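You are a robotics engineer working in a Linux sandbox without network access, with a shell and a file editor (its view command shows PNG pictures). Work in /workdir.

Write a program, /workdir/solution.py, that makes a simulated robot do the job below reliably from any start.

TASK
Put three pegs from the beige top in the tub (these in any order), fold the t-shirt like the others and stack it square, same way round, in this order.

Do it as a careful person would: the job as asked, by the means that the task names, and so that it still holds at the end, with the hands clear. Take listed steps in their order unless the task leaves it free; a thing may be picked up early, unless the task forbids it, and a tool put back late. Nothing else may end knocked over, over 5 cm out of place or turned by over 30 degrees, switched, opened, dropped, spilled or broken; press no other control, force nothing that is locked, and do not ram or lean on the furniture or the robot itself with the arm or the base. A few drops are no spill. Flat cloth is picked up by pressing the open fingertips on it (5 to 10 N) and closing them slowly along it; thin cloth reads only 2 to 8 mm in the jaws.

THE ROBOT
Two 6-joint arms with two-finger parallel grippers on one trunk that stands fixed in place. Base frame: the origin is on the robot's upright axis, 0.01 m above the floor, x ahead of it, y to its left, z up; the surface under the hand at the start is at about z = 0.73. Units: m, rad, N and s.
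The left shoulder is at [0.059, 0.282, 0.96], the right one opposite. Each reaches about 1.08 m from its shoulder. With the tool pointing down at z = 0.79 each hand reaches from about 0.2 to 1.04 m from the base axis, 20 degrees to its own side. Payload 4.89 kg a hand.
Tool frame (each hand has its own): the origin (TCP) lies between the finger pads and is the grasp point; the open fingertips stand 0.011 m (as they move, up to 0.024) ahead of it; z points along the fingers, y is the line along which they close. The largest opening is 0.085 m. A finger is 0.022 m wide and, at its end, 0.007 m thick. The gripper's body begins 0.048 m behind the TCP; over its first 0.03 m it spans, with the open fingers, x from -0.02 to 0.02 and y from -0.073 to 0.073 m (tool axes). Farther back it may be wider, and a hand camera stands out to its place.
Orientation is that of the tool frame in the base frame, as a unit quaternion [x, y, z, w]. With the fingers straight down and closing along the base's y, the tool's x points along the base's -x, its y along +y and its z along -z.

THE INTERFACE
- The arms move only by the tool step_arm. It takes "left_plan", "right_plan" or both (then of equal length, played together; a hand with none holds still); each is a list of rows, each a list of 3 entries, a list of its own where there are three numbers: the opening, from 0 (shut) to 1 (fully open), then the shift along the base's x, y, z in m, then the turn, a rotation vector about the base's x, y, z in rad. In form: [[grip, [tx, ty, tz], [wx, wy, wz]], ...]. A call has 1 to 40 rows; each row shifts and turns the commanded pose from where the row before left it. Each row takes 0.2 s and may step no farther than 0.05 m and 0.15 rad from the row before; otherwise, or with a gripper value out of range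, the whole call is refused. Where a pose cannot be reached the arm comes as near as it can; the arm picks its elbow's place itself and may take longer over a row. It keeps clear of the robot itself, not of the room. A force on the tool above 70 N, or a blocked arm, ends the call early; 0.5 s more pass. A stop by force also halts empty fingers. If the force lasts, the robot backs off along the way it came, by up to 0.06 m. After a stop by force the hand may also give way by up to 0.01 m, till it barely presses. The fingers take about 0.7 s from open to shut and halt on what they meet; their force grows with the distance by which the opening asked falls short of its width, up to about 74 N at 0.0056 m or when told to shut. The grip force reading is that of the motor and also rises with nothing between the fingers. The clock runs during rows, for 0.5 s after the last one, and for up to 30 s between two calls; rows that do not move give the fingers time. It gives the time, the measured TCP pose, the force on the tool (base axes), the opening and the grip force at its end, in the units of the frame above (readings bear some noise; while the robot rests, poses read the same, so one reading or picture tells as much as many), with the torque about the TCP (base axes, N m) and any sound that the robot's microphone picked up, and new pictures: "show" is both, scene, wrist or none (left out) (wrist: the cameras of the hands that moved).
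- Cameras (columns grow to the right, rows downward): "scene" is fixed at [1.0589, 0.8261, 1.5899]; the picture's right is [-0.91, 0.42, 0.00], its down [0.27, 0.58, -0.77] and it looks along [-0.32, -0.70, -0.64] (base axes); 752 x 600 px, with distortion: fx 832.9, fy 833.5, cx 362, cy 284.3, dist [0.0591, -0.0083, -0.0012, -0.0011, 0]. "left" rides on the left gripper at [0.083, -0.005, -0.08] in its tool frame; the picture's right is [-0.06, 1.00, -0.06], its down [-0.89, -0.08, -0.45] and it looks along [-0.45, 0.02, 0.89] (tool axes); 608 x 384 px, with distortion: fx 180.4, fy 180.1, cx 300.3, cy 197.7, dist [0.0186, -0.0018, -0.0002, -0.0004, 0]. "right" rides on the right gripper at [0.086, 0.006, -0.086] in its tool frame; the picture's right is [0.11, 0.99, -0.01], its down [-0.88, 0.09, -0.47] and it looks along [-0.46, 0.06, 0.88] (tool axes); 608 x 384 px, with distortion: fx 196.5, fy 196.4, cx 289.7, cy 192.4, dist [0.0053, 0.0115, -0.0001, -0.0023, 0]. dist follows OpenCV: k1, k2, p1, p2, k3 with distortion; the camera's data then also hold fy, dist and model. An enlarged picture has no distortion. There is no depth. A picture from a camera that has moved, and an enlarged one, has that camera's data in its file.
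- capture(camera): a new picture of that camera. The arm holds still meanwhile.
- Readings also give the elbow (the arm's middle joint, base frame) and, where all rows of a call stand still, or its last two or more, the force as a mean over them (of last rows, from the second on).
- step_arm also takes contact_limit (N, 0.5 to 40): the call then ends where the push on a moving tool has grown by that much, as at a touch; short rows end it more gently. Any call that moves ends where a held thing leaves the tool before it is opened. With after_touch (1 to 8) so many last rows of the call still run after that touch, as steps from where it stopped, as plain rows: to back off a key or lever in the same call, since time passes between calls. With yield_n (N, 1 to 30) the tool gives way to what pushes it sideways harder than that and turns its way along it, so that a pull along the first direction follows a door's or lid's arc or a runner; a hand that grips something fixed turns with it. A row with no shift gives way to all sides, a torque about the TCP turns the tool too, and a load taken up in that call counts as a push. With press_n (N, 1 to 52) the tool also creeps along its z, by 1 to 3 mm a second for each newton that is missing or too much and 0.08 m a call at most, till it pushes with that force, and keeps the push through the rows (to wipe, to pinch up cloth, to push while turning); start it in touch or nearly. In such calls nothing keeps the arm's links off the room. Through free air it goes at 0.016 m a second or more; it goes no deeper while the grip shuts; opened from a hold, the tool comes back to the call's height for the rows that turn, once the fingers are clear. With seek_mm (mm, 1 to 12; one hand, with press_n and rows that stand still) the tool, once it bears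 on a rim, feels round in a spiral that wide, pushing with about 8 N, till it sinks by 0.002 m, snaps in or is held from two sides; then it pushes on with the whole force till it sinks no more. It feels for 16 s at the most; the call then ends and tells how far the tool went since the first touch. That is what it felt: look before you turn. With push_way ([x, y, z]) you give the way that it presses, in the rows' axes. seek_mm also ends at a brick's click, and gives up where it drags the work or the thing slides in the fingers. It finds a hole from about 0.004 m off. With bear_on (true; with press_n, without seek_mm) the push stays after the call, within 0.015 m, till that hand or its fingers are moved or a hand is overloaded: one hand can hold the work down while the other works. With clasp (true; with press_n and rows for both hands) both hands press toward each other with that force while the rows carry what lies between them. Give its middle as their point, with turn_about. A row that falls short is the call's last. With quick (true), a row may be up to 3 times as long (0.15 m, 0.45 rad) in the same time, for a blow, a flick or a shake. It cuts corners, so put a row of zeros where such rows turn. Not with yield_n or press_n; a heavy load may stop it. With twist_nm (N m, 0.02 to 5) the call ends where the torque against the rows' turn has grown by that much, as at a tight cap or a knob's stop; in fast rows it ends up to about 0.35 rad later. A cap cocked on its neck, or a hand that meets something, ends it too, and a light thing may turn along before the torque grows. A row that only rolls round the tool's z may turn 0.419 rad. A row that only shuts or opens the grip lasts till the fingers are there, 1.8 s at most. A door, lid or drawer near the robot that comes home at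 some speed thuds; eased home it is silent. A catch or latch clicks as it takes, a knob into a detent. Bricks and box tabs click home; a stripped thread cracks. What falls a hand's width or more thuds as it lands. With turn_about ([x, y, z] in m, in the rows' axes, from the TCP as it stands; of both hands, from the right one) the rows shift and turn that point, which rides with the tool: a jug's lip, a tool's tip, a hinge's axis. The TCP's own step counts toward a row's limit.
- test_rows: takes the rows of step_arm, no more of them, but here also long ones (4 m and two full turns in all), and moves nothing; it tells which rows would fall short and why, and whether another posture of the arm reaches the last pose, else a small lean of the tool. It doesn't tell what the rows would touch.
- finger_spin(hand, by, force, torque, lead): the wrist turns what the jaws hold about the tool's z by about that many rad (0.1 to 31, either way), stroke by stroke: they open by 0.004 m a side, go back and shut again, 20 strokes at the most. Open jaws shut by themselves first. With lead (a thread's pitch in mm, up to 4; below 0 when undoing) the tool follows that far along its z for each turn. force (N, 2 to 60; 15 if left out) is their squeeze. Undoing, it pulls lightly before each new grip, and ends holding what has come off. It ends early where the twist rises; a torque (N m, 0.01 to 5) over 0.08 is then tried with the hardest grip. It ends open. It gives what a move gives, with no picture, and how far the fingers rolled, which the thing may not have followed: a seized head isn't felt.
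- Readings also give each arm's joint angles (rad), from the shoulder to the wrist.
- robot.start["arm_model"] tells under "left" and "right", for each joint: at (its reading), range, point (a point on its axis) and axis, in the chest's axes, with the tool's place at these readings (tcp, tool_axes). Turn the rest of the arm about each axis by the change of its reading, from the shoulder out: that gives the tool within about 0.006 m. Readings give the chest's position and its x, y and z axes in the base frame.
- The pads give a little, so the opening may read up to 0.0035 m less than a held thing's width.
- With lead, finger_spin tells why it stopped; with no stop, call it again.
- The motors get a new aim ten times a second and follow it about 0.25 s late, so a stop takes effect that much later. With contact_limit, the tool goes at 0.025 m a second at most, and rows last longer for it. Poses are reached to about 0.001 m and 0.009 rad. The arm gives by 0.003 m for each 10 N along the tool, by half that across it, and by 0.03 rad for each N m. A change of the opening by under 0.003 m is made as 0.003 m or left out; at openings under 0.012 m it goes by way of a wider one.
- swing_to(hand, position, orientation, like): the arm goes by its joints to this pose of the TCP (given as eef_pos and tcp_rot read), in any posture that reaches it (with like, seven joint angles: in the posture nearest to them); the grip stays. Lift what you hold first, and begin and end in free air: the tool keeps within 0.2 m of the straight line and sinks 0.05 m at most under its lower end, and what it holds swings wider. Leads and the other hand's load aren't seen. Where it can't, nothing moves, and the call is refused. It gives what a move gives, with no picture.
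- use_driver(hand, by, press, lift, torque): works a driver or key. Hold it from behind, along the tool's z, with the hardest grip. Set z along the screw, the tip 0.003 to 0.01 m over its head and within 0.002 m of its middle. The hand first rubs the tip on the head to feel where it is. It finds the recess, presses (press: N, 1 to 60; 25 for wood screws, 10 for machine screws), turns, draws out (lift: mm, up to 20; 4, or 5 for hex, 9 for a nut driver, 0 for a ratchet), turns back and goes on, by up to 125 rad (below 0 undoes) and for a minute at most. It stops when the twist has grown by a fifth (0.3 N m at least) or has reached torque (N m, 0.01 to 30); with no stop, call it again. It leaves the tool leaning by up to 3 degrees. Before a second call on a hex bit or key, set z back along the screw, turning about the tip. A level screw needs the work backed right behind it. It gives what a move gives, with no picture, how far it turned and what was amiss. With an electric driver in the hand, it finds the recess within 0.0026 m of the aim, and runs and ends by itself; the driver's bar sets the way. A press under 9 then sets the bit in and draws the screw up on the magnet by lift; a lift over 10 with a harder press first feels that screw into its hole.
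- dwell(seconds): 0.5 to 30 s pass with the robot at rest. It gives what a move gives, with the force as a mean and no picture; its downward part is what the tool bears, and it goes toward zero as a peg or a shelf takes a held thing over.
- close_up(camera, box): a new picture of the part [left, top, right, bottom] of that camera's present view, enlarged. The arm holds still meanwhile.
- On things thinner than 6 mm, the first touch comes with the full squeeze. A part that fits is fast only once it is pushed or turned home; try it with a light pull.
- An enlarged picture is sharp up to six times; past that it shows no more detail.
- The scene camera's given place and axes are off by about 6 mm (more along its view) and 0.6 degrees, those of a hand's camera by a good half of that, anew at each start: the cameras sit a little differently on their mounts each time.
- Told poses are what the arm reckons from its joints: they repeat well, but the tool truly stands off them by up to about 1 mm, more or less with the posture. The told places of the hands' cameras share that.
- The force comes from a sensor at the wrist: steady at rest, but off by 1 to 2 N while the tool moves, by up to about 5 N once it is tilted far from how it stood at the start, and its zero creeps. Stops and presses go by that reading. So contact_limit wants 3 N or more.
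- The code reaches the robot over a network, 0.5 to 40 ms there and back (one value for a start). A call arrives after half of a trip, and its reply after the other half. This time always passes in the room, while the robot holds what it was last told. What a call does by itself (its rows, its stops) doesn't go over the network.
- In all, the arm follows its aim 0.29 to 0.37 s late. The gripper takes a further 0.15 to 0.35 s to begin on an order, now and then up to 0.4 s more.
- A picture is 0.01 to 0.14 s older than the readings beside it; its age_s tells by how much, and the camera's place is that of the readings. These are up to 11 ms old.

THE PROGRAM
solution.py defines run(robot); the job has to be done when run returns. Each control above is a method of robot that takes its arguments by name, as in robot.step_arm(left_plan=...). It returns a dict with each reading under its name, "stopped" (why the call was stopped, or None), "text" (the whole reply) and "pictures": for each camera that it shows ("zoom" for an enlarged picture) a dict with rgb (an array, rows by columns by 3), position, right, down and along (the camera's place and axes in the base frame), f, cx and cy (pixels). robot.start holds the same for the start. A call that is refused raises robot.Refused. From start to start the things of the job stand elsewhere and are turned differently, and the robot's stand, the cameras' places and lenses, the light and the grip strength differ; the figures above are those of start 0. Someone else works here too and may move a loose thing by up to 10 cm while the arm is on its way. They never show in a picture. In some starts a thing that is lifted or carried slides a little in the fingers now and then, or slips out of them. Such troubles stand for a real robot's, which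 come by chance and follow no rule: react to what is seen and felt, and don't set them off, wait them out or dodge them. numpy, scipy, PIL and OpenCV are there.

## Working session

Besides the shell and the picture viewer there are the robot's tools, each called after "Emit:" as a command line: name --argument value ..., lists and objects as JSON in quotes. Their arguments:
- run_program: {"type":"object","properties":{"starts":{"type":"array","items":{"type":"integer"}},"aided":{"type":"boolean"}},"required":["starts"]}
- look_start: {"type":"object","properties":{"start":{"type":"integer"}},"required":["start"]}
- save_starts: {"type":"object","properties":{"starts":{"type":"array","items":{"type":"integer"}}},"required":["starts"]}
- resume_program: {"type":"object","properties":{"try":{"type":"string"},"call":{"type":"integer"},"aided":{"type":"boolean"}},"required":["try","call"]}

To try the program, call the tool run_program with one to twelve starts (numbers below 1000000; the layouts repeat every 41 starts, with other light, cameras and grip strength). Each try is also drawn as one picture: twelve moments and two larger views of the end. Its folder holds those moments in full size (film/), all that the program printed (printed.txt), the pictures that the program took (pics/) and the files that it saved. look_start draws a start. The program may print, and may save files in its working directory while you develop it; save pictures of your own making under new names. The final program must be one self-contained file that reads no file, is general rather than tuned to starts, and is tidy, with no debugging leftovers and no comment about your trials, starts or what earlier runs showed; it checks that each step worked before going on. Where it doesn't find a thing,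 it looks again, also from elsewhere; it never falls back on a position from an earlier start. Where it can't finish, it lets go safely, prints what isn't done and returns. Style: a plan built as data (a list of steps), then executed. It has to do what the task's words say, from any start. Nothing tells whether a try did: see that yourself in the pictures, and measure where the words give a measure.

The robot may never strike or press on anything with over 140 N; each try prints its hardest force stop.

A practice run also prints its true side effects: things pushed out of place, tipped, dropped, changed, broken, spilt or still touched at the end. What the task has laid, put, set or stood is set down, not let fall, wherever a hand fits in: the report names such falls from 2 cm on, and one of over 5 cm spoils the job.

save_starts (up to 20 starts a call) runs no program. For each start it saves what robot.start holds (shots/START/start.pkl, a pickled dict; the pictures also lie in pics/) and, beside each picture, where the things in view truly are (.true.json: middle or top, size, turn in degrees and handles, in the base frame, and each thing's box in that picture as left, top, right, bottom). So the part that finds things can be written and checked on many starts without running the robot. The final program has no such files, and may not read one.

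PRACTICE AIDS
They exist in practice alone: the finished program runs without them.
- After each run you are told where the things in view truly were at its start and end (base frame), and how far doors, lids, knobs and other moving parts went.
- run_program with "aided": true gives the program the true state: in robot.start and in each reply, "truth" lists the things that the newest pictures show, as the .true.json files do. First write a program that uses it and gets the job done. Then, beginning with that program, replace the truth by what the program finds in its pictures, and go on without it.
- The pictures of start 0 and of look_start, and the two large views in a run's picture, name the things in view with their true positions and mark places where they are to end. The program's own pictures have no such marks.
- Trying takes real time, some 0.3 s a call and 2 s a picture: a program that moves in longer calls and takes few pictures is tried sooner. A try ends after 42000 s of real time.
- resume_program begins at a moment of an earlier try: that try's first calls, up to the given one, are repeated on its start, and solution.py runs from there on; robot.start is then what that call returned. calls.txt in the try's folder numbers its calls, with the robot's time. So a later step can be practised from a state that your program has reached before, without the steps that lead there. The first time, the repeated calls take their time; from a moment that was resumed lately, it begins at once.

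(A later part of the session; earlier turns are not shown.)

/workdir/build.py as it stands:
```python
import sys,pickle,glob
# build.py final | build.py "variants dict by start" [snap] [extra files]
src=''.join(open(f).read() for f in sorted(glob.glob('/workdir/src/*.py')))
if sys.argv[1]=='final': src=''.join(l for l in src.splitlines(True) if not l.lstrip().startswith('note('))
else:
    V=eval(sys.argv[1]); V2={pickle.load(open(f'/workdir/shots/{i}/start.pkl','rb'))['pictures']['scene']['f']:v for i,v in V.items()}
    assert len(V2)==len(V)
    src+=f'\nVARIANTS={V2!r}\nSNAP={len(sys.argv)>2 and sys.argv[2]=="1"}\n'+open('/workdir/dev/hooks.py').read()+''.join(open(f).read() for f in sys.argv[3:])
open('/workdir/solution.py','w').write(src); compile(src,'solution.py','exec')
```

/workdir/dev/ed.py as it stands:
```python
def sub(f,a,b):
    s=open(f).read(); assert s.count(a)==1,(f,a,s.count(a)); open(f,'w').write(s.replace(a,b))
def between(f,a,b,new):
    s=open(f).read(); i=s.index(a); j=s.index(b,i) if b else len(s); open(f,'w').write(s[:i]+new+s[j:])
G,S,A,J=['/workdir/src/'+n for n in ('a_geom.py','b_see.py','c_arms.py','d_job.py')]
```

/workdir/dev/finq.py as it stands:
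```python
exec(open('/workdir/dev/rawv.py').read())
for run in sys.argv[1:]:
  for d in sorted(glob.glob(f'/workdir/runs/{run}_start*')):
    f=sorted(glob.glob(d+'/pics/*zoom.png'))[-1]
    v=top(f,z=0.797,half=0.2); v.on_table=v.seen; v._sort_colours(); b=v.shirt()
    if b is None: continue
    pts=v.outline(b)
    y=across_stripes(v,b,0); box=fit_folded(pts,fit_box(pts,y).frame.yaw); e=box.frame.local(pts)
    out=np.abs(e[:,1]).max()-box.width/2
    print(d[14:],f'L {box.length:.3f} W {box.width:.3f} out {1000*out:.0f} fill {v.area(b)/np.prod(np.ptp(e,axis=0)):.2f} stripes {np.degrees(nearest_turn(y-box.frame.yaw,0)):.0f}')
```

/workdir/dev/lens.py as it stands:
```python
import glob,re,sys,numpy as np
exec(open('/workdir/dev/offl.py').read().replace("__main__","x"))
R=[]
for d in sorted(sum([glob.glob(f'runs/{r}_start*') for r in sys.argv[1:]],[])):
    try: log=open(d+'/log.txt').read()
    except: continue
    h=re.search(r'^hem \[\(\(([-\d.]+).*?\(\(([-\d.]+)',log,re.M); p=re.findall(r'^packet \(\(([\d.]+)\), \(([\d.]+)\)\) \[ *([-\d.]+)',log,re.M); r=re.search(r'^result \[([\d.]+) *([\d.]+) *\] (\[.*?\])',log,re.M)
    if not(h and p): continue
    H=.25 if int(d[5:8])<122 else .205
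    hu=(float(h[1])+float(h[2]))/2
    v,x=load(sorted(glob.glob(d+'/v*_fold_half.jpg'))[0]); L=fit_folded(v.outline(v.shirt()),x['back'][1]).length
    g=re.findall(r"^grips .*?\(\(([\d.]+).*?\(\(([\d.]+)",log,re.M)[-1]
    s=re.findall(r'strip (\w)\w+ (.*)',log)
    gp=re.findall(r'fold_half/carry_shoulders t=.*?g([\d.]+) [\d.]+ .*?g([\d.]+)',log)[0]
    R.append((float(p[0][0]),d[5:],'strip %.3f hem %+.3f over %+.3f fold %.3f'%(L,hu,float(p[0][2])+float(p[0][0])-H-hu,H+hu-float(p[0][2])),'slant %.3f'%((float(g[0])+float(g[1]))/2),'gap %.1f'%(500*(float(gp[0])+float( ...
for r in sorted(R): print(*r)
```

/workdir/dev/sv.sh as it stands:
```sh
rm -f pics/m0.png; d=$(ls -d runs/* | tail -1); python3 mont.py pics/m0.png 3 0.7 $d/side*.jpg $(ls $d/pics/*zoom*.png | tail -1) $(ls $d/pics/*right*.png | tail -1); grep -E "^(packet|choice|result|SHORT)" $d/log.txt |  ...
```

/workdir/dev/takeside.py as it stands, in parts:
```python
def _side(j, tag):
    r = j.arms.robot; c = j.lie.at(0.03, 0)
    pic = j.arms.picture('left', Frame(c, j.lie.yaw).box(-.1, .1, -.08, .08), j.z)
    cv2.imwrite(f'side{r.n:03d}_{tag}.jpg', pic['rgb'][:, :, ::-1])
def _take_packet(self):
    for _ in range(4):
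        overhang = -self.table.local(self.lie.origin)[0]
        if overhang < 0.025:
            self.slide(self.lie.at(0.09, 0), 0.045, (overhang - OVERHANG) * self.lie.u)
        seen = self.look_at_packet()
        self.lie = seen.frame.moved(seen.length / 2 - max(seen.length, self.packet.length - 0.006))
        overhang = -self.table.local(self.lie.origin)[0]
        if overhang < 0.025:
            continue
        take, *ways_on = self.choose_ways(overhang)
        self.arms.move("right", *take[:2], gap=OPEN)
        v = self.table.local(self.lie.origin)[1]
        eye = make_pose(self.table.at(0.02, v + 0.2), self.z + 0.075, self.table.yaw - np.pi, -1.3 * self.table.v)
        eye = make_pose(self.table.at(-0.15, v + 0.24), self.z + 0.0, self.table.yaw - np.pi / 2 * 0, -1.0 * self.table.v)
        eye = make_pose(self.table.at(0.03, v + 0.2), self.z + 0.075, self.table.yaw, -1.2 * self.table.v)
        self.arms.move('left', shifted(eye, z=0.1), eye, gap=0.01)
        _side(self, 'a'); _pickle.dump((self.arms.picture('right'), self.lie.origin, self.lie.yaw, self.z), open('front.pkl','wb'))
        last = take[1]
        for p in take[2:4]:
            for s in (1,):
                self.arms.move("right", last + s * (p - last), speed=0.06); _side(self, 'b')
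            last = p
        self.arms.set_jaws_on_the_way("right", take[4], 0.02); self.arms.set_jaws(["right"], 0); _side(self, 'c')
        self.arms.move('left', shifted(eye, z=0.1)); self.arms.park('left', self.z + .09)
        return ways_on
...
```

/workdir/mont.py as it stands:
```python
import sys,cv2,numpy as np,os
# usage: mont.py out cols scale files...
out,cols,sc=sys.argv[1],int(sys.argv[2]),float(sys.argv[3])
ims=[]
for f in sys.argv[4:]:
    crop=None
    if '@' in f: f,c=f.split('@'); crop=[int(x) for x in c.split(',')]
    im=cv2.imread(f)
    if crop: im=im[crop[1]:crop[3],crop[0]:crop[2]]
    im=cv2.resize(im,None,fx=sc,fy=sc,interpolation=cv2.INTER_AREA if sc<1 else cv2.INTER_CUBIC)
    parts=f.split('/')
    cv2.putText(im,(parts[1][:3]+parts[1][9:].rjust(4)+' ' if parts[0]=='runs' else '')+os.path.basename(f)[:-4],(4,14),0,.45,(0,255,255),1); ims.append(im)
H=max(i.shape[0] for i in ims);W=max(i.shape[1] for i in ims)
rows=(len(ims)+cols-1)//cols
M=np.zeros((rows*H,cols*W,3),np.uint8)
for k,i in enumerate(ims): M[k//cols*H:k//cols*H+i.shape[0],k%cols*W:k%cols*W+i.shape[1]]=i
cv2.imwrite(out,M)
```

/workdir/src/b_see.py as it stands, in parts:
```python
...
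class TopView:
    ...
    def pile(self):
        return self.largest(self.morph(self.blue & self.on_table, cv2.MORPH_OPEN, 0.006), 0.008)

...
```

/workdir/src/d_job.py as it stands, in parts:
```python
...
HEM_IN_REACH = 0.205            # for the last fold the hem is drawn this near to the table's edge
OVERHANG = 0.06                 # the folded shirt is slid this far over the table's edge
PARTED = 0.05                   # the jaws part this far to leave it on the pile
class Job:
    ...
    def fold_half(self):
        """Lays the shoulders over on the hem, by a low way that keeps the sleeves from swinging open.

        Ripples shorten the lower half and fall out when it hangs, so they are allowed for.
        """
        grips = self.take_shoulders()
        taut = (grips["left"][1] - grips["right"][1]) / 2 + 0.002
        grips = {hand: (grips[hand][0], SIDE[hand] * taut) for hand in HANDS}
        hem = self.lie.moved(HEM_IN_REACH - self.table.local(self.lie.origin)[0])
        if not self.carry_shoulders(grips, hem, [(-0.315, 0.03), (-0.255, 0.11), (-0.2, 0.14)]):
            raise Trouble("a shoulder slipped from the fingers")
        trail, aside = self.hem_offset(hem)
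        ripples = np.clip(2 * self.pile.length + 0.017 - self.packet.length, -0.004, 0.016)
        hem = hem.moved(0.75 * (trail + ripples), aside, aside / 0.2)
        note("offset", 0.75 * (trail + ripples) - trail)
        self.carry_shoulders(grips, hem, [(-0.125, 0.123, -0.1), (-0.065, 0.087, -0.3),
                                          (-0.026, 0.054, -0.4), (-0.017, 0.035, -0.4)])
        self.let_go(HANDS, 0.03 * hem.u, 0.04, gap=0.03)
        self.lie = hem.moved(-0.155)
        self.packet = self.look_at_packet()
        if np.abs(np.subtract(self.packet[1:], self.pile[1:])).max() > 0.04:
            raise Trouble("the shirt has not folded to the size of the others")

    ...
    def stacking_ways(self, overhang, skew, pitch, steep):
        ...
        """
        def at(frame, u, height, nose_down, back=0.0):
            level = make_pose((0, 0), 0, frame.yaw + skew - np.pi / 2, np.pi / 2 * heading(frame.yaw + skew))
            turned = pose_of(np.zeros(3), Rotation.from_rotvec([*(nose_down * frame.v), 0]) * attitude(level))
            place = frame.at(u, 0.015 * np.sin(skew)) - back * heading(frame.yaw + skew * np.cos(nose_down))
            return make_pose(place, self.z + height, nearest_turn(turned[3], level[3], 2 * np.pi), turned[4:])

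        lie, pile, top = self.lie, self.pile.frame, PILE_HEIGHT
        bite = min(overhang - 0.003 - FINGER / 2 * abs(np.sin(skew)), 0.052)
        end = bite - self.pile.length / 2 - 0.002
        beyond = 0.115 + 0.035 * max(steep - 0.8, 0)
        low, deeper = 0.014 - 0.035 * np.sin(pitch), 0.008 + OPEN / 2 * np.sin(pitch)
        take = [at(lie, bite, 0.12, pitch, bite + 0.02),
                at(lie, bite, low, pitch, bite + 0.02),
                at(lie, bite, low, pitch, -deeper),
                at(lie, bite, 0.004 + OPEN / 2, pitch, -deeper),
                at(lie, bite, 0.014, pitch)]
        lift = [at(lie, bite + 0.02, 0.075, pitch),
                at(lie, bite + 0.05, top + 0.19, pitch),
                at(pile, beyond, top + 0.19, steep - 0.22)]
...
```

```bash
cd /workdir && bash dev/sv.sh
```

```text
packet ((0.1527), (0.1633)) [-0.0338  0.0070] 0.0346
choice ((-0.15), 0.12, 0.8) 0.0514
result [0.167 0.148] [-16.  13.  -2.   3.] -0.01 pile [0.169 0.153]
[11] stack t=383.1 w=61 | r [0.5411, -0.0524, 0.7583] F[2.1, -2.7, -2.5] g0.0852 0.0 
[15] stack t=389.5 w=69 | r [0.621, -0.0512, 0.7572] F[2.0, -2.4, -2.6] g0.0852 0.0 
[17] stack t=390.9 w=78 | r [0.6204, -0.0511, 0.7946] F[2.0, -2.2, -2.6] g0.0852 0.3 
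[19] stack t=393.4 w=95 | r [0.6079, -0.0507, 0.7627] F[2.1, -2.2, -2.1] g0.0196 0.8 
[20] stack t=394.9 w=107 | r [0.6079, -0.0507, 0.7627] F[2.1, -2.2, -2.0] g0.0068 22.5 
[24] stack t=404.7 w=201 | r [0.8575, -0.2997, 0.9844] F[1.3, -1.4, -2.5] g0.0068 21.8 
[25] stack t=408.9 w=268 | r [0.7615, -0.4153, 0.8198] F[1.6, -0.4, -1.4] g0.0068 22.1 
[26] stack t=411.4 w=295 | r [0.7727, -0.4027, 0.8372] F[1.9, -0.8, -1.9] g0.0504 0.2 
[27] stack t=413.8 w=307 | r [0.7436, -0.4337, 0.9524] F[0.8, -0.8, -0.9] g0.0504 0.0 
```

View /workdir/pics/m0.png

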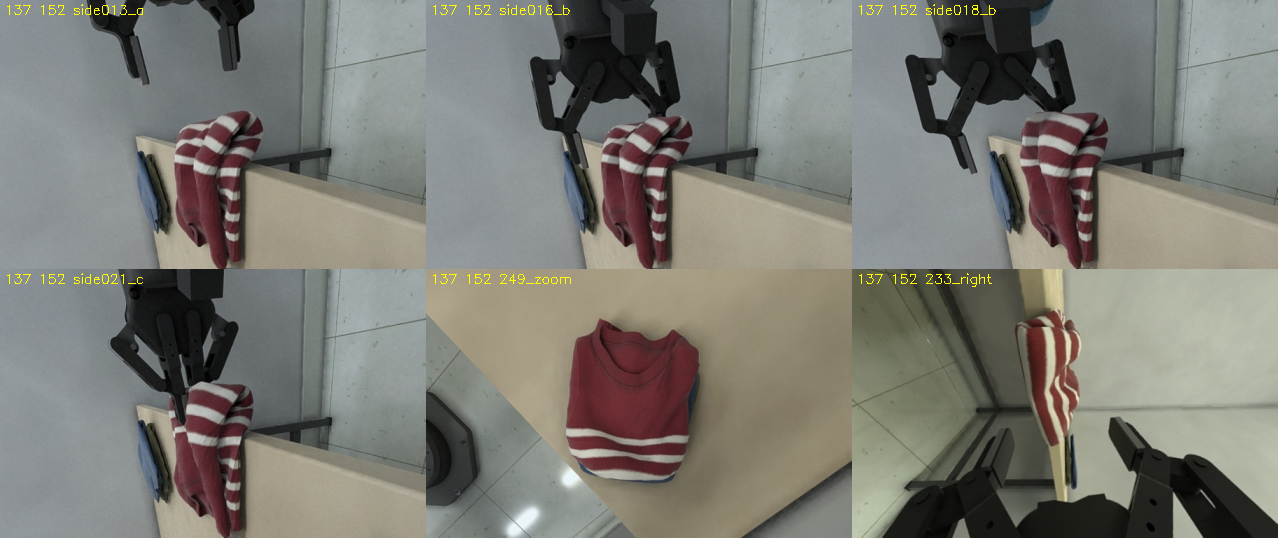

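```bash
cd /workdir && python3 - <<'E'
exec(open('dev/ed.py').read())
sub(J,'OVERHANG = 0.06  ','OVERHANG = 0.058 ')
sub(J,'abs(np.sin(skew)), 0.052)','abs(np.sin(skew)), 0.05)')
sub(J,'low, deeper = 0.014 - 0.035','low, deeper = 0.007 - 0.035')
sub(J,'end = bite - self.pile.length / 2 - 0.002','end = bite - self.pile.length / 2 - 0.005')
sub(J,'self.packet.length, -0.004, 0.016)','self.packet.length, -0.004, 0.011)')
E
python3 build.py "{}"
```

```text
(no output)
```

Emit:
run_program --starts '[1066,1069,1070,1071,1076,75,1050,106,40,42,152,1074]'

```text
start 1066: the program ran to its end; ended at 399 s after 205 calls; force stops 0; side effects: none; picture: runs/138_start1066/film.png
truly, at the start (base frame, m): peg middle [0.776, 0.042, 0.735], turned -116.0 degrees; shirt tub top [0.884, 0.151, 0.734], turned -90.0 degrees; peg middle [0.737, 0.163, 0.735], turned -94.0 degrees; peg middle [0.778, 0.177, 0.735], turned -81.0 degrees; striped t-shirt middle [0.854, -0.139, 0.734], its own corners (two of the hem, then the upper outer ends) [[0.663, -0.027, 0.732], [0.698, -0.294, 0.734], [0.979, -0.326, 0.733], [0.835, -0.015, 0.744]], the middle of its top edge [1.008, -0.107, 0.732], 96% lying open; tub middle [0.884, 0.151, 0.746], turned -90.0 degrees; folded blue t-shirt middle [0.847, -0.452, 0.759]
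truly, at the end (base frame, m): peg middle [0.908, 0.152, 0.739], turned -90.0 degrees; shirt tub top [0.884, 0.151, 0.734], turned -90.0 degrees; peg middle [0.887, 0.151, 0.739], turned -90.0 degrees; peg middle [0.863, 0.149, 0.739], turned -90.0 degrees; striped t-shirt middle [0.839, -0.449, 0.787], its own corners (two of the hem, then the upper outer ends) [[0.905, -0.442, 0.783], [0.89, -0.501, 0.781], [0.85, -0.464, 0.78], [0.831, -0.483, 0.785]], the middle of its top edge [0.911, -0.479, 0.771], 23% lying open
The shirt is stacked, its edges within 6 mm of the pile's.

start 1069: the program ran to its end; ended at 418 s after 204 calls; force stops 0; side effects: none; picture: runs/138_start1069/film.png
truly, at the start (base frame, m): peg middle [0.805, 0.069, 0.738], turned -79.0 degrees; shirt tub top [0.87, 0.18, 0.737], turned -91.0 degrees; peg middle [0.769, 0.222, 0.738], turned -72.0 degrees; peg middle [0.749, 0.043, 0.738], turned -133.0 degrees; striped t-shirt middle [0.901, -0.111, 0.737], its own corners (two of the hem, then the upper outer ends) [[0.702, -0.01, 0.736], [0.749, -0.275, 0.737], [1.031, -0.28, 0.735], [0.961, 0.096, 0.736]], the middle of its top edge [1.056, -0.104, 0.735], 99% lying open; tub middle [0.87, 0.18, 0.748], turned -91.0 degrees
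truly, at the end (base frame, m): peg middle [0.896, 0.178, 0.742], turned -90.0 degrees; shirt tub top [0.87, 0.18, 0.737], turned -91.0 degrees; peg middle [0.876, 0.178, 0.742], turned -90.0 degrees; peg middle [0.85, 0.18, 0.742], turned -90.0 degrees; striped t-shirt middle [0.817, -0.431, 0.79], its own corners (two of the hem, then the upper outer ends) [[0.872, -0.426, 0.794], [0.888, -0.46, 0.783], [0.839, -0.42, 0.776], [0.82, -0.473, 0.798]], the middle of its top edge [0.897, -0.443, 0.778], 23% lying open
The shirt is stacked, its edges within 3 mm of the pile's.

start 1070: the program ran to its end; ended at 395 s after 199 calls; force stops 0; side effects: none; picture: runs/138_start1070/film.png
truly, at the start (base frame, m): peg middle [0.778, -0.106, 0.741], turned -124.0 degrees; shirt tub top [0.91, -0.012, 0.74], turned -104.0 degrees; peg middle [0.726, -0.025, 0.741], turned -90.0 degrees; peg middle [0.803, 0.015, 0.741], turned -74.0 degrees; striped t-shirt middle [0.829, -0.284, 0.741], its own corners (two of the hem, then the upper outer ends) [[0.661, -0.148, 0.738], [0.645, -0.418, 0.741], [0.941, -0.431, 0.737], [0.937, -0.096, 0.739]], the middle of its top edge [0.927, -0.251, 0.747], 90% lying open; folded blue t-shirt middle [0.683, -0.616, 0.765]; folded green t-shirt middle [0.691, -0.618, 0.745]; tub middle [0.91, -0.012, 0.753], turned -104.0 degrees
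truly, at the end (base frame, m): peg middle [0.933, -0.018, 0.745], turned -103.0 degrees; shirt tub top [0.909, -0.013, 0.74], turned -104.0 degrees; peg middle [0.911, -0.013, 0.745], turned -104.0 degrees; peg middle [0.89, -0.007, 0.745], turned -104.0 degrees; striped t-shirt middle [0.68, -0.619, 0.791], its own corners (two of the hem, then the upper outer ends) [[0.738, -0.551, 0.779], [0.743, -0.597, 0.793], [0.679, -0.584, 0.792], [0.698, -0.653, 0.797]], the middle of its top edge [0.749, -0.579, 0.777], 25% lying open; folded blue t-shirt middle [0.683, -0.616, 0.764]; folded green t-shirt middle [0.691, -0.618, 0.745]
The shirt is stacked, its edges within 12 mm of the pile's.

start 1071: the program ran to its end; ended at 401 s after 196 calls; force stops 0; side effects: none; picture: runs/138_start1071/film.png
truly, at the start (base frame, m): peg middle [0.754, 0.026, 0.755], turned -99.0 degrees; shirt tub top [0.874, 0.124, 0.754], turned -97.0 degrees; peg middle [0.705, 0.074, 0.755], turned -79.0 degrees; peg middle [0.769, 0.179, 0.755], turned -67.0 degrees; striped t-shirt middle [0.848, -0.172, 0.752], its own corners (two of the hem, then the upper outer ends) [[0.663, -0.054, 0.762], [0.672, -0.313, 0.755], [0.945, -0.377, 0.753], [0.926, 0.041, 0.752]], the middle of its top edge [1.008, -0.164, 0.752], 100% lying open; folded blue t-shirt middle [0.746, -0.5, 0.779]; folded green t-shirt middle [0.747, -0.508, 0.759]; tub middle [0.874, 0.124, 0.766], turned -97.0 degrees
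truly, at the end (base frame, m): peg middle [0.898, 0.118, 0.759], turned -98.0 degrees; shirt tub top [0.874, 0.124, 0.754], turned -97.0 degrees; peg middle [0.877, 0.12, 0.759], turned -97.0 degrees; peg middle [0.854, 0.122, 0.759], turned -97.0 degrees; striped t-shirt middle [0.74, -0.498, 0.807], its own corners (two of the hem, then the upper outer ends) [[0.824, -0.523, 0.798], [0.776, -0.557, 0.8], [0.772, -0.494, 0.803], [0.724, -0.523, 0.81]], the middle of its top edge [0.809, -0.547, 0.799], 24% lying open; folded blue t-shirt middle [0.746, -0.5, 0.778]; folded green t-shirt middle [0.747, -0.508, 0.759]
The shirt is stacked, its edges within 9 mm of the pile's.

start 1076: the program ran to its end; ended at 334 s after 173 calls; force stops 0; side effects: none; picture: runs/138_start1076/film.png
truly, at the start (base frame, m): peg middle [0.801, 0.039, 0.75], turned -108.0 degrees; shirt tub top [0.868, 0.173, 0.75], turned -89.0 degrees; peg middle [0.767, 0.197, 0.75], turned -81.0 degrees; peg middle [0.742, 0.03, 0.75], turned -131.0 degrees; striped t-shirt middle [0.865, -0.137, 0.748], its own corners (two of the hem, then the upper outer ends) [[0.668, -0.029, 0.748], [0.709, -0.295, 0.748], [0.966, -0.33, 0.752], [0.927, 0.081, 0.748]], the middle of its top edge [1.022, -0.119, 0.747], 100% lying open; folded blue t-shirt middle [0.768, -0.394, 0.775]; folded green t-shirt middle [0.774, -0.4, 0.755]
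truly, at the end (base frame, m): peg middle [0.891, 0.172, 0.754], turned -90.0 degrees; shirt tub top [0.868, 0.173, 0.75], turned -89.0 degrees; peg middle [0.871, 0.173, 0.754], turned -90.0 degrees; peg middle [0.847, 0.172, 0.754], turned -88.0 degrees; striped t-shirt middle [0.756, -0.391, 0.803], its own corners (two of the hem, then the upper outer ends) [[0.851, -0.388, 0.803], [0.823, -0.434, 0.798], [0.784, -0.385, 0.796], [0.755, -0.428, 0.812]], the middle of its top edge [0.835, -0.405, 0.808], 26% lying open; folded blue t-shirt middle [0.768, -0.393, 0.774]; folded green t-shirt middle [0.774, -0.4, 0.755]
The shirt is stacked, its edges within 7 mm of the pile's.

start 75: the program ran to its end; ended at 486 s after 223 calls; force stops 0; side effects: none; picture: runs/138_start75/film.png
truly, at the start (base frame, m): peg middle [0.728, 0.03, 0.754], turned -116.0 degrees; shirt tub top [0.864, 0.077, 0.753], turned -106.0 degrees; peg middle [0.808, -0.036, 0.754], turned -117.0 degrees; peg middle [0.794, 0.138, 0.754], turned -119.0 degrees; striped t-shirt middle [0.834, -0.215, 0.752], its own corners (two of the hem, then the upper outer ends) [[0.653, -0.08, 0.752], [0.652, -0.349, 0.754], [0.921, -0.425, 0.753], [0.923, -0.006, 0.753]], the middle of its top edge [0.995, -0.216, 0.751], 100% lying open; folded blue t-shirt middle [0.831, -0.548, 0.778]; tub middle [0.864, 0.077, 0.765], turned -106.0 degrees; folded green t-shirt middle [0.825, -0.554, 0.759]
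truly, at the end (base frame, m): peg middle [0.887, 0.07, 0.758], turned -106.0 degrees; shirt tub top [0.864, 0.077, 0.753], turned -106.0 degrees; peg middle [0.868, 0.074, 0.758], turned -106.0 degrees; peg middle [0.844, 0.08, 0.758], turned -106.0 degrees; striped t-shirt middle [0.828, -0.545, 0.804], its own corners (two of the hem, then the upper outer ends) [[0.867, -0.627, 0.8], [0.818, -0.631, 0.799], [0.787, -0.537, 0.799], [0.79, -0.536, 0.809]], the middle of its top edge [0.826, -0.621, 0.81], 25% lying open
The shirt is stacked, its edges within 10 mm of the pile's.

start 1050: the program ran to its end; ended at 353 s after 189 calls; force stops 0; side effects: none; picture: runs/138_start1050/film.png
truly, at the start (base frame, m): peg middle [0.771, -0.028, 0.742], turned -111.0 degrees; shirt tub top [0.858, -0.068, 0.741], turned -103.0 degrees; peg middle [0.735, -0.129, 0.742], turned -120.0 degrees; peg middle [0.779, -0.164, 0.742], turned -97.0 degrees; striped t-shirt middle [0.786, -0.345, 0.74], its own corners (two of the hem, then the upper outer ends) [[0.749, -0.295, 0.752], [0.58, -0.441, 0.743], [0.835, -0.562, 0.74], [0.901, -0.15, 0.739]], the middle of its top edge [0.94, -0.368, 0.739], 97% lying open; folded blue t-shirt middle [0.72, -0.658, 0.766]; folded green t-shirt middle [0.726, -0.663, 0.746]; tub middle [0.858, -0.068, 0.753], turned -103.0 degrees
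truly, at the end (base frame, m): peg middle [0.883, -0.07, 0.746], turned -102.0 degrees; shirt tub top [0.858, -0.068, 0.741], turned -103.0 degrees; peg middle [0.864, -0.067, 0.746], turned -102.0 degrees; peg middle [0.84, -0.057, 0.746], turned -102.0 degrees; striped t-shirt middle [0.718, -0.656, 0.793], its own corners (two of the hem, then the upper outer ends) [[0.791, -0.613, 0.788], [0.795, -0.675, 0.787], [0.764, -0.638, 0.799], [0.737, -0.689, 0.794]], the middle of its top edge [0.806, -0.647, 0.794], 28% lying open
The shirt is stacked, its edges within 14 mm of the pile's.

start 106: the program ran to its end; ended at 371 s after 194 calls; force stops 0; side effects: none; picture: runs/138_start106/film.png
truly, at the start (base frame, m): peg middle [0.757, 0.19, 0.744], turned -67.0 degrees; shirt tub top [0.844, 0.218, 0.742], turned -89.0 degrees; peg middle [0.735, 0.288, 0.744], turned -66.0 degrees; peg middle [0.767, 0.096, 0.744], turned -64.0 degrees; striped t-shirt middle [0.861, -0.074, 0.741], its own corners (two of the hem, then the upper outer ends) [[0.66, 0.03, 0.74], [0.702, -0.235, 0.743], [0.98, -0.267, 0.742], [0.915, 0.146, 0.742]], the middle of its top edge [1.02, -0.049, 0.74], 100% lying open; tub middle [0.844, 0.218, 0.754], turned -89.0 degrees
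truly, at the end (base frame, m): peg middle [0.869, 0.218, 0.748], turned -89.0 degrees; shirt tub top [0.844, 0.218, 0.742], turned -89.0 degrees; peg middle [0.849, 0.216, 0.748], turned -91.0 degrees; peg middle [0.823, 0.215, 0.748], turned -90.0 degrees; striped t-shirt middle [0.84, -0.409, 0.792], its own corners (two of the hem, then the upper outer ends) [[0.866, -0.299, 0.776], [0.887, -0.346, 0.788], [0.871, -0.476, 0.798], [0.861, -0.441, 0.801]], the middle of its top edge [0.878, -0.35, 0.786], 25% lying open
Stopped: the shirt does not lie square on the pile. Not done: make sure that it lies square.

start 40: the program ran to its end; ended at 416 s after 204 calls; force stops 0; side effects: none; picture: runs/138_start40/film.png
truly, at the start (base frame, m): peg middle [0.724, 0.136, 0.741], turned -97.0 degrees; shirt tub top [0.874, 0.165, 0.74], turned -81.0 degrees; peg middle [0.772, 0.195, 0.741], turned -72.0 degrees; peg middle [0.778, 0.091, 0.741], turned -119.0 degrees; striped t-shirt middle [0.866, -0.133, 0.739], its own corners (two of the hem, then the upper outer ends) [[0.667, -0.027, 0.738], [0.782, -0.135, 0.751], [0.974, -0.335, 0.739], [0.925, 0.08, 0.738]], the middle of its top edge [1.023, -0.119, 0.738], 97% lying open; folded blue t-shirt middle [0.768, -0.435, 0.765]; folded green t-shirt middle [0.775, -0.44, 0.746]
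truly, at the end (base frame, m): peg middle [0.9, 0.167, 0.745], turned -81.0 degrees; shirt tub top [0.876, 0.165, 0.74], turned -81.0 degrees; peg middle [0.879, 0.164, 0.745], turned -81.0 degrees; peg middle [0.856, 0.161, 0.745], turned -82.0 degrees; striped t-shirt middle [0.791, -0.436, 0.79], its own corners (two of the hem, then the upper outer ends) [[0.81, -0.441, 0.805], [0.896, -0.423, 0.738], [0.86, -0.486, 0.765], [0.761, -0.476, 0.808]], the middle of its top edge [0.832, -0.448, 0.803], 27% lying open; folded blue t-shirt middle [0.768, -0.435, 0.765]; folded green t-shirt middle [0.775, -0.44, 0.746]
Stopped: the shirt does not lie square on the pile. Not done: make sure that it lies square.

start 42: the program ran to its end; ended at 455 s after 216 calls; force stops 0; side effects: none; picture: runs/138_start42/film.png
truly, at the start (base frame, m): peg middle [0.682, 0.183, 0.748], turned -42.0 degrees; shirt tub top [0.828, 0.361, 0.747], turned -75.0 degrees; peg middle [0.771, 0.233, 0.748], turned -76.0 degrees; peg middle [0.699, 0.381, 0.748], turned -93.0 degrees; striped t-shirt middle [0.891, 0.082, 0.747], its own corners (two of the hem, then the upper outer ends) [[0.677, 0.133, 0.745], [0.783, -0.115, 0.747], [1.058, -0.053, 0.745], [0.909, 0.291, 0.745]], the middle of its top edge [1.016, 0.164, 0.745], 97% lying open; folded blue t-shirt middle [0.857, -0.198, 0.772]; folded green t-shirt middle [0.864, -0.202, 0.753]; tub middle [0.828, 0.361, 0.758], turned -75.0 degrees
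truly, at the end (base frame, m): peg middle [0.853, 0.364, 0.752], turned -76.0 degrees; shirt tub top [0.828, 0.361, 0.747], turned -75.0 degrees; peg middle [0.832, 0.359, 0.752], turned -76.0 degrees; peg middle [0.807, 0.355, 0.752], turned -76.0 degrees; striped t-shirt middle [0.848, -0.199, 0.799], its own corners (two of the hem, then the upper outer ends) [[0.908, -0.173, 0.793], [0.901, -0.205, 0.794], [0.876, -0.208, 0.789], [0.863, -0.236, 0.796]], the middle of its top edge [0.934, -0.181, 0.788], 25% lying open
The shirt is stacked, its edges within 7 mm of the pile's.

start 152: the program ran to its end; ended at 441 s after 205 calls; force stops 0; side effects: none; picture: runs/138_start152/film.png
truly, at the start (base frame, m): peg middle [0.669, 0.288, 0.751], turned -49.0 degrees; shirt tub top [0.835, 0.269, 0.749], turned -77.0 degrees; peg middle [0.701, 0.318, 0.751], turned -67.0 degrees; peg middle [0.744, 0.233, 0.751], turned -101.0 degrees; striped t-shirt middle [0.854, -0.032, 0.748], its own corners (two of the hem, then the upper outer ends) [[0.766, 0.03, 0.762], [0.697, -0.194, 0.75], [0.978, -0.22, 0.748], [0.894, 0.189, 0.747]], the middle of its top edge [1.009, 0.0, 0.747], 100% lying open; tub middle [0.835, 0.269, 0.762], turned -77.0 degrees; folded blue t-shirt middle [0.798, -0.372, 0.774]; folded green t-shirt middle [0.806, -0.371, 0.755]
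truly, at the end (base frame, m): peg middle [0.858, 0.273, 0.755], turned -77.0 degrees; shirt tub top [0.835, 0.269, 0.749], turned -77.0 degrees; peg middle [0.838, 0.269, 0.755], turned -77.0 degrees; peg middle [0.814, 0.261, 0.755], turned -77.0 degrees; striped t-shirt middle [0.793, -0.375, 0.801], its own corners (two of the hem, then the upper outer ends) [[0.821, -0.31, 0.798], [0.85, -0.33, 0.805], [0.783, -0.335, 0.793], [0.827, -0.401, 0.809]], the middle of its top edge [0.852, -0.314, 0.797], 24% lying open; folded blue t-shirt middle [0.798, -0.373, 0.774]
The shirt is stacked, its edges within 10 mm of the pile's.

start 1074: the program ran to its end; ended at 448 s after 213 calls; force stops 0; side effects: none; picture: runs/138_start1074/film.png
truly, at the start (base frame, m): peg middle [0.672, 0.221, 0.755], turned -74.0 degrees; shirt tub top [0.817, 0.378, 0.754], turned -71.0 degrees; peg middle [0.714, 0.409, 0.755], turned -82.0 degrees; peg middle [0.744, 0.278, 0.755], turned -116.0 degrees; striped t-shirt middle [0.88, 0.078, 0.753], its own corners (two of the hem, then the upper outer ends) [[0.667, 0.154, 0.751], [0.749, -0.103, 0.754], [1.03, -0.089, 0.752], [0.866, 0.228, 0.779]], the middle of its top edge [1.031, 0.133, 0.751], 100% lying open; tub middle [0.817, 0.378, 0.766], turned -71.0 degrees; folded blue t-shirt middle [0.881, -0.269, 0.779]; folded green t-shirt middle [0.889, -0.266, 0.759]
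truly, at the end (base frame, m): peg middle [0.842, 0.384, 0.759], turned -72.0 degrees; shirt tub top [0.819, 0.378, 0.754], turned -71.0 degrees; peg middle [0.825, 0.376, 0.759], turned -73.0 degrees; peg middle [0.799, 0.371, 0.759], turned -71.0 degrees; striped t-shirt middle [0.878, -0.28, 0.806], its own corners (two of the hem, then the upper outer ends) [[0.867, -0.184, 0.793], [0.96, -0.239, 0.795], [0.864, -0.27, 0.799], [0.918, -0.293, 0.808]], the middle of its top edge [0.914, -0.203, 0.79], 25% lying open
The shirt is stacked, its edges within 4 mm of the pile's.
```

```bash
cd /workdir && rm -f pics/m0.png; python3 dev/trio.py 3 138; python3 dev/lens.py 138; python3 dev/finq.py 138; for d in runs/138_*; do echo $d $(grep -E "^(offset|choice)" $d/log.txt) $(grep "^packet" $d/log.txt | cut -c9-17) $(grep "stack/take_packet t" $d/log.txt | tail -1 | grep -o " g0.*"); done
```

```text
0.1626 138_start40 strip 0.352 hem +0.001 over +0.018 fold 0.145 slant 0.002 gap 2.6 126 0.199 [-16.  46.  12.   1.]
0.1659 138_start106 strip 0.339 hem -0.022 over +0.035 fold 0.131 slant 0.001 gap 4.0 98 0.176 [-19.  31.   1.   2.]
0.1692 138_start1069 strip 0.344 hem -0.019 over +0.029 fold 0.141 slant 0.002 gap 3.2 135 0.168 [-3. -2.  2. -2.]
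0.1695 138_start1076 strip 0.360 hem +0.006 over +0.018 fold 0.152 slant 0.004 gap 2.9 83 0.173 [ 4. -0.  7.  2.]
0.1705 138_start75 strip 0.346 hem -0.007 over +0.022 fold 0.148 slant 0.001 gap 3.4 125 0.172 [-4. 10.  3. -3.]
0.1729 138_start42 strip 0.342 hem -0.012 over +0.032 fold 0.141 slant 0.003 gap 4.0 125 0.163 [-7.  0.  3.  1.]
0.1733 138_start1066 strip 0.346 hem -0.007 over +0.028 fold 0.145 slant 0.003 gap 2.8 134 0.164 [-6.  1.  0. -0.]
0.1754 138_start1070 strip 0.348 hem -0.015 over +0.030 fold 0.145 slant 0.004 gap 3.2 98 0.166 [-12.   7.   1.  -4.]
0.1773 138_start1074 strip 0.351 hem -0.015 over +0.035 fold 0.142 slant 0.001 gap 3.4 128 0.175 [ 4.  1.  1. -0.]
0.1788 138_start152 strip 0.348 hem -0.005 over +0.028 fold 0.151 slant 0.000 gap 4.2 128 0.167 [-10.   4.  -2.  -1.]
0.1796 138_start1071 strip 0.348 hem -0.017 over +0.032 fold 0.148 slant 0.002 gap 3.4 126 0.18 [ 9.  7.  4. -3.]
0.1854 138_start1050 strip 0.354 hem +0.002 over +0.036 fold 0.149 slant 0.005 gap 4.6 125 0.191 [ 8. 14. 11.  3.]
138_start1050 L 0.184 W 0.151 out 5 fill 0.82 stripes 5
138_start106 L 0.170 W 0.143 out 6 fill 0.80 stripes -6
138_start1066 L 0.155 W 0.138 out 4 fill 0.86 stripes 3
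138_start1069 L 0.168 W 0.140 out 3 fill 0.86 stripes 4
138_start1070 L 0.162 W 0.140 out 2 fill 0.86 stripes 4
138_start1071 L 0.184 W 0.148 out 4 fill 0.84 stripes 3
138_start1074 L 0.177 W 0.149 out 3 fill 0.80 stripes 1
138_start1076 L 0.175 W 0.153 out 5 fill 0.87 stripes 3
138_start152 L 0.169 W 0.144 out 2 fill 0.86 stripes 3
138_start40 L 0.193 W 0.137 out 14 fill 0.69 stripes -0
138_start42 L 0.168 W 0.156 out 1 fill 0.90 stripes 4
138_start75 L 0.175 W 0.147 out 3 fill 0.89 stripes -1
runs/138_start1050 offset -0.0035 choice ((-0.15), 0.27, 0.44) 0.0519 (0.1854), (0.1666), g0.0053 32.8
runs/138_start106 offset 0.0138 choice ((-0.15), 0.12, 1.3) 0.0546 (0.1659), (0.1430), g0.0078 68.0
runs/138_start1066 offset 0.0095 choice ((0.0), 0.12, 0.44) 0.0505 (0.1733), (0.1533), g0.0076 65.5
runs/138_start1069 offset 0.0116 choice ((0.0), 0.12, 0.44) 0.0494 (0.1692), (0.1526), g0.0075 45.6
runs/138_start1070 offset 0.0082 choice ((-0.3), 0.12, 0.8) 0.0508 (0.1754), (0.1548), g0.0067 28.9
runs/138_start1071 offset 0.0087 choice ((0.0), 0.12, 0.44) 0.0475 (0.1796), (0.1659), g0.0067 46.0
runs/138_start1074 offset 0.0008 choice ((0.0), 0.12, 1.3) 0.0540 (0.1773), (0.1570), g0.0076 65.9
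runs/138_start1076 offset -0.0029 choice ((-0.15), 0.12, 0.44) 0.0494 (0.1695), (0.1631), g0.0084 19.7
runs/138_start152 offset 0.0049 choice ((-0.15), 0.12, 0.8) 0.0486 (0.1788), (0.1581), g0.0068 20.2
runs/138_start40 offset -0.0011 choice ((0.0), 0.12, 0.44) 0.0551 (0.1626), (0.1464), g0.0066 36.6
runs/138_start42 offset 0.0111 choice ((0.0), 0.12, 0.44) 0.0507 (0.1729), (0.1566), g0.0085 23.3
runs/138_start75 offset 0.0080 choice ((0.15), 0.27, 0.44) 0.0478 (0.1705), (0.1506), g0.0064 43.0
```

View /workdir/pics/m0.png

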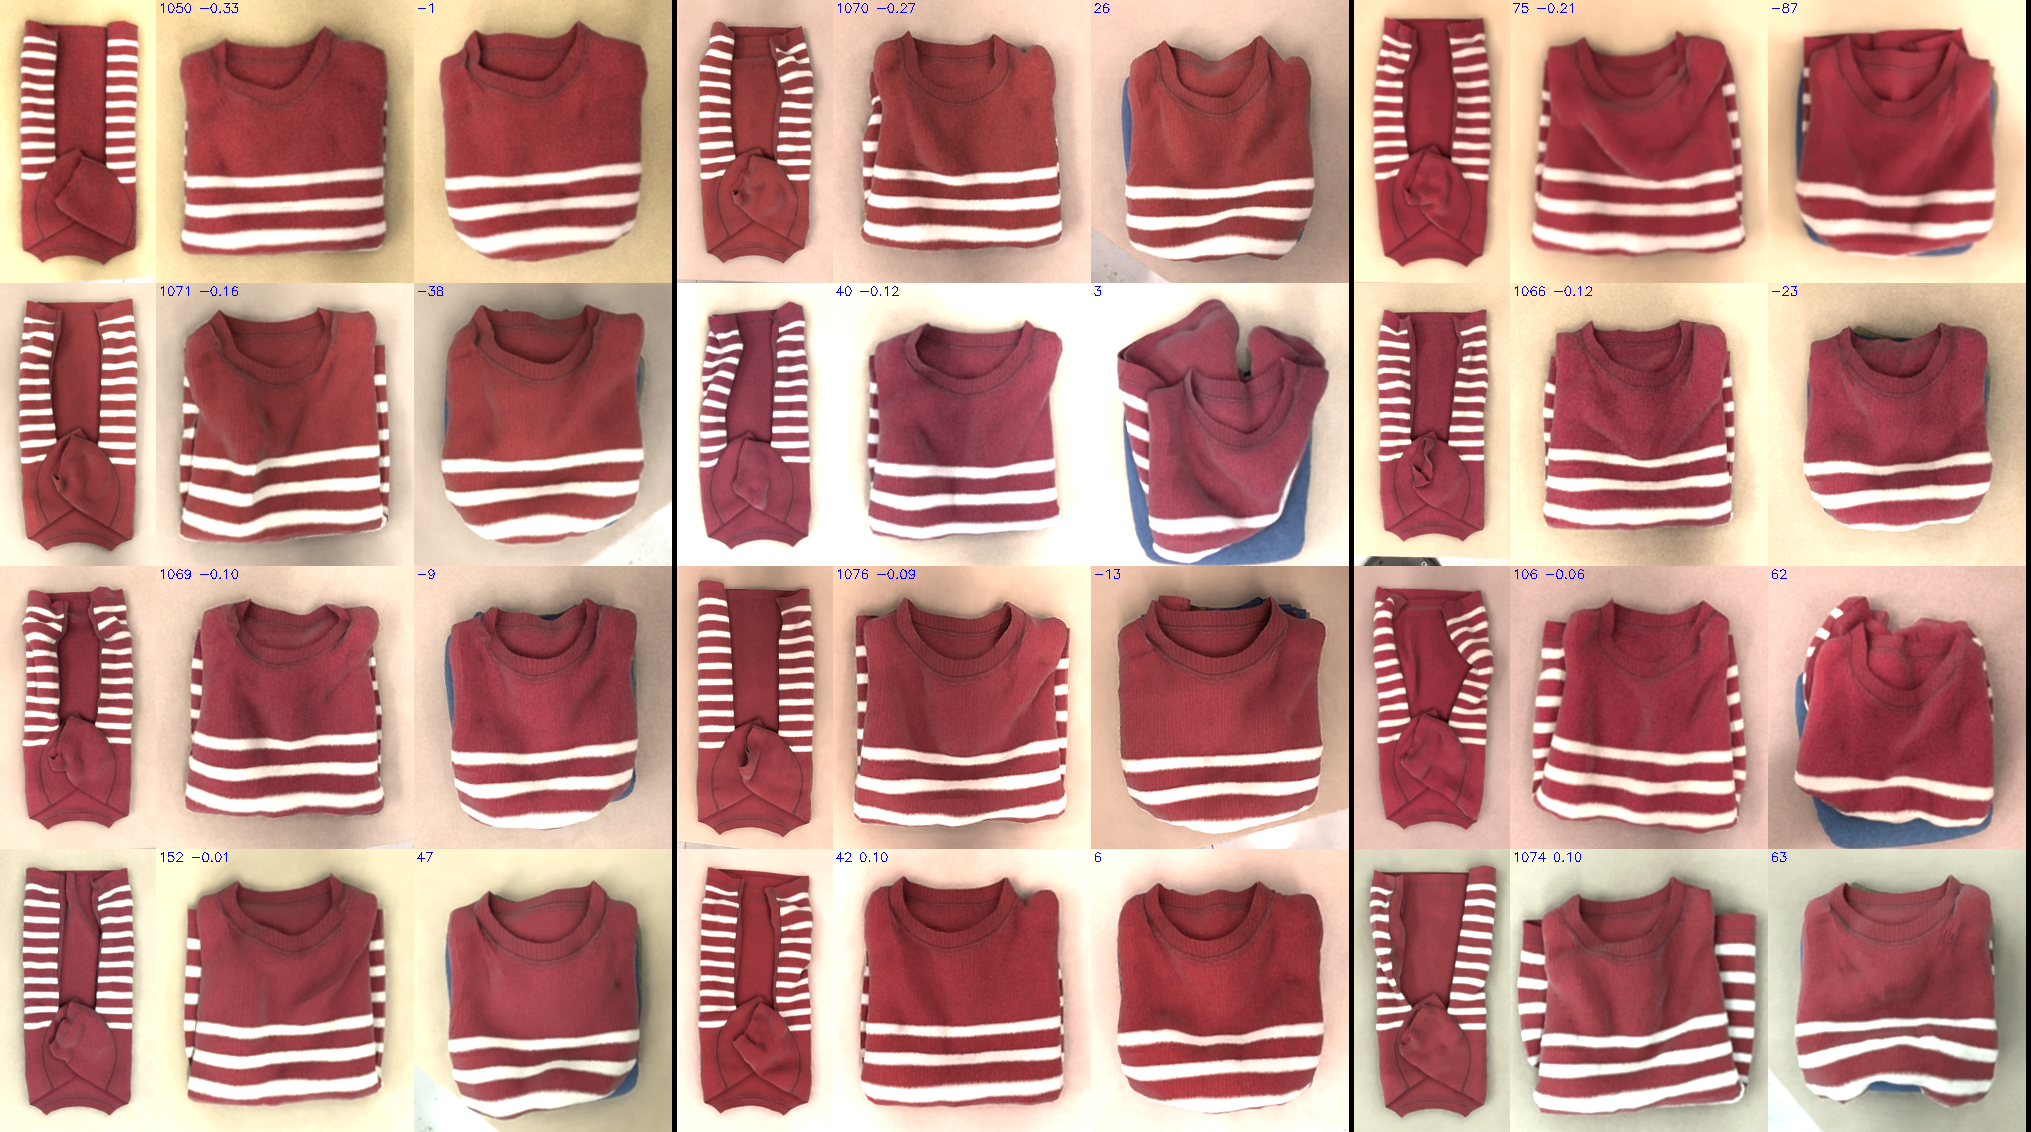

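```bash
cd /workdir && python3 - <<'E'
exec(open('dev/ed.py').read())
sub('dev/takeside.py','for s in (1,):','for s in ((.6,1) if p is take[2] else (.5,1)):')
sub('dev/takeside.py',"pic['rgb'][:, :, ::-1])","np.hstack([np.rot90(i[:, 100:-100, ::-1],-1) for i in (pic['rgb'], r.capture(camera='right')['pictures']['right']['rgb'][::-1,::-1])]))")
E
sed -i 's/3 0.7/3 0.85/; s/ $(ls $d\/pics\/\*right\*.png | tail -1)//' dev/sv.sh; X=dev/takeside.py python3 rs.py 138 stack "{}" 0; grep -E "^packet" runs/138_start{40,106,1074,75}/log.txt
```

```text
138_start1050 165; 138_start106 173; 138_start1066 186; 138_start1069 185; 138_start1070 179; 138_start1071 177; 138_start1074 192; 138_start1076 153; 138_start152 186; 138_start40 185; 138_start42 195; 138_start75 196; runs/138_start40/log.txt:packet ((0.1626), (0.1448)) [0.0613 0.0247] -0.1362
runs/138_start40/log.txt:packet ((0.1464), (0.1435)) [-0.0453  0.0493] -0.2789
runs/138_start106/log.txt:packet ((0.1659), (0.1578)) [0.0518 0.0053] 0.1041
runs/138_start106/log.txt:packet ((0.1430), (0.1566)) [-0.0379 -0.0094] 0.1730
runs/138_start1074/log.txt:packet ((0.1773), (0.1798)) [ 0.0472 -0.0207] 0.0592
runs/138_start1074/log.txt:packet ((0.1570), (0.1813)) [-0.0397 -0.0248] 0.0693
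runs/138_start75/log.txt:packet ((0.1705), (0.1528)) [0.0492  0.0368] -0.0233
runs/138_start75/log.txt:packet ((0.1506), (0.1521)) [-0.0340  0.0426] -0.0549
```

Emit:
resume_program --try "138_start40" --call 185

```text
start 40: the program ran to its end; ended at 423 s after 39 calls; force stops 0; side effects: none; picture: runs/139_start40/film.png
truly, at the start (base frame, m): peg middle [0.724, 0.136, 0.741], turned -97.0 degrees; shirt tub top [0.874, 0.165, 0.74], turned -81.0 degrees; peg middle [0.772, 0.195, 0.741], turned -72.0 degrees; peg middle [0.778, 0.091, 0.741], turned -119.0 degrees; striped t-shirt middle [0.866, -0.133, 0.739], its own corners (two of the hem, then the upper outer ends) [[0.667, -0.027, 0.738], [0.782, -0.135, 0.751], [0.974, -0.335, 0.739], [0.925, 0.08, 0.738]], the middle of its top edge [1.023, -0.119, 0.738], 97% lying open; folded blue t-shirt middle [0.768, -0.435, 0.765]; folded green t-shirt middle [0.775, -0.44, 0.746]
truly, at the end (base frame, m): peg middle [0.9, 0.167, 0.745], turned -81.0 degrees; shirt tub top [0.876, 0.165, 0.74], turned -81.0 degrees; peg middle [0.879, 0.164, 0.745], turned -81.0 degrees; peg middle [0.856, 0.161, 0.745], turned -82.0 degrees; striped t-shirt middle [0.793, -0.439, 0.788], its own corners (two of the hem, then the upper outer ends) [[0.809, -0.441, 0.809], [0.893, -0.429, 0.738], [0.861, -0.482, 0.769], [0.763, -0.476, 0.808]], the middle of its top edge [0.838, -0.448, 0.81], 27% lying open; folded blue t-shirt middle [0.767, -0.435, 0.765]; folded green t-shirt middle [0.774, -0.44, 0.746]
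Stopped: the shirt does not lie square on the pile. Not done: make sure that it lies square.
```

```bash
cd /workdir && bash dev/sv.sh
```

```text
packet ((0.1461), (0.1433)) [-0.0453  0.0491] -0.2733
choice ((0.0), 0.12, 0.44) 0.0554
result [0.198 0.136] [-18.  48.  19.  -6.] -0.11 pile [0.167 0.15 ]
[19] stack t=395.4 w=55 | r [0.6272, -0.0941, 0.7429] F[0.8, 0.3, 2.1] g0.0847 0.2 
[22] stack t=396.4 w=62 | r [0.6289, -0.0943, 0.7633] F[0.0, 0.7, 1.1] g0.0847 0.1 
[25] stack t=397.6 w=69 | r [0.6289, -0.0942, 0.7866] F[1.4, 1.5, 1.8] g0.0847 0.4 
[28] stack t=400.0 w=84 | r [0.6155, -0.0903, 0.7535] F[0.9, 0.8, 3.1] g0.0192 0.5 
[29] stack t=401.7 w=95 | r [0.6152, -0.0903, 0.7536] F[1.5, 0.8, 3.2] g0.0066 34.4 
[34] stack t=411.7 w=173 | r [0.8585, -0.4265, 0.9678] F[1.6, 0.9, 0.7] g0.0066 34.3 
[35] stack t=416.0 w=217 | r [0.7075, -0.4391, 0.8043] F[2.0, 0.7, 0.9] g0.0066 34.1 
[36] stack t=418.4 w=234 | r [0.7189, -0.4388, 0.8275] F[0.8, 0.6, 0.3] g0.05 0.0 
[37] stack t=421.5 w=243 | r [0.6629, -0.4423, 0.944] F[0.4, 0.9, 0.3] g0.05 0.0 
```

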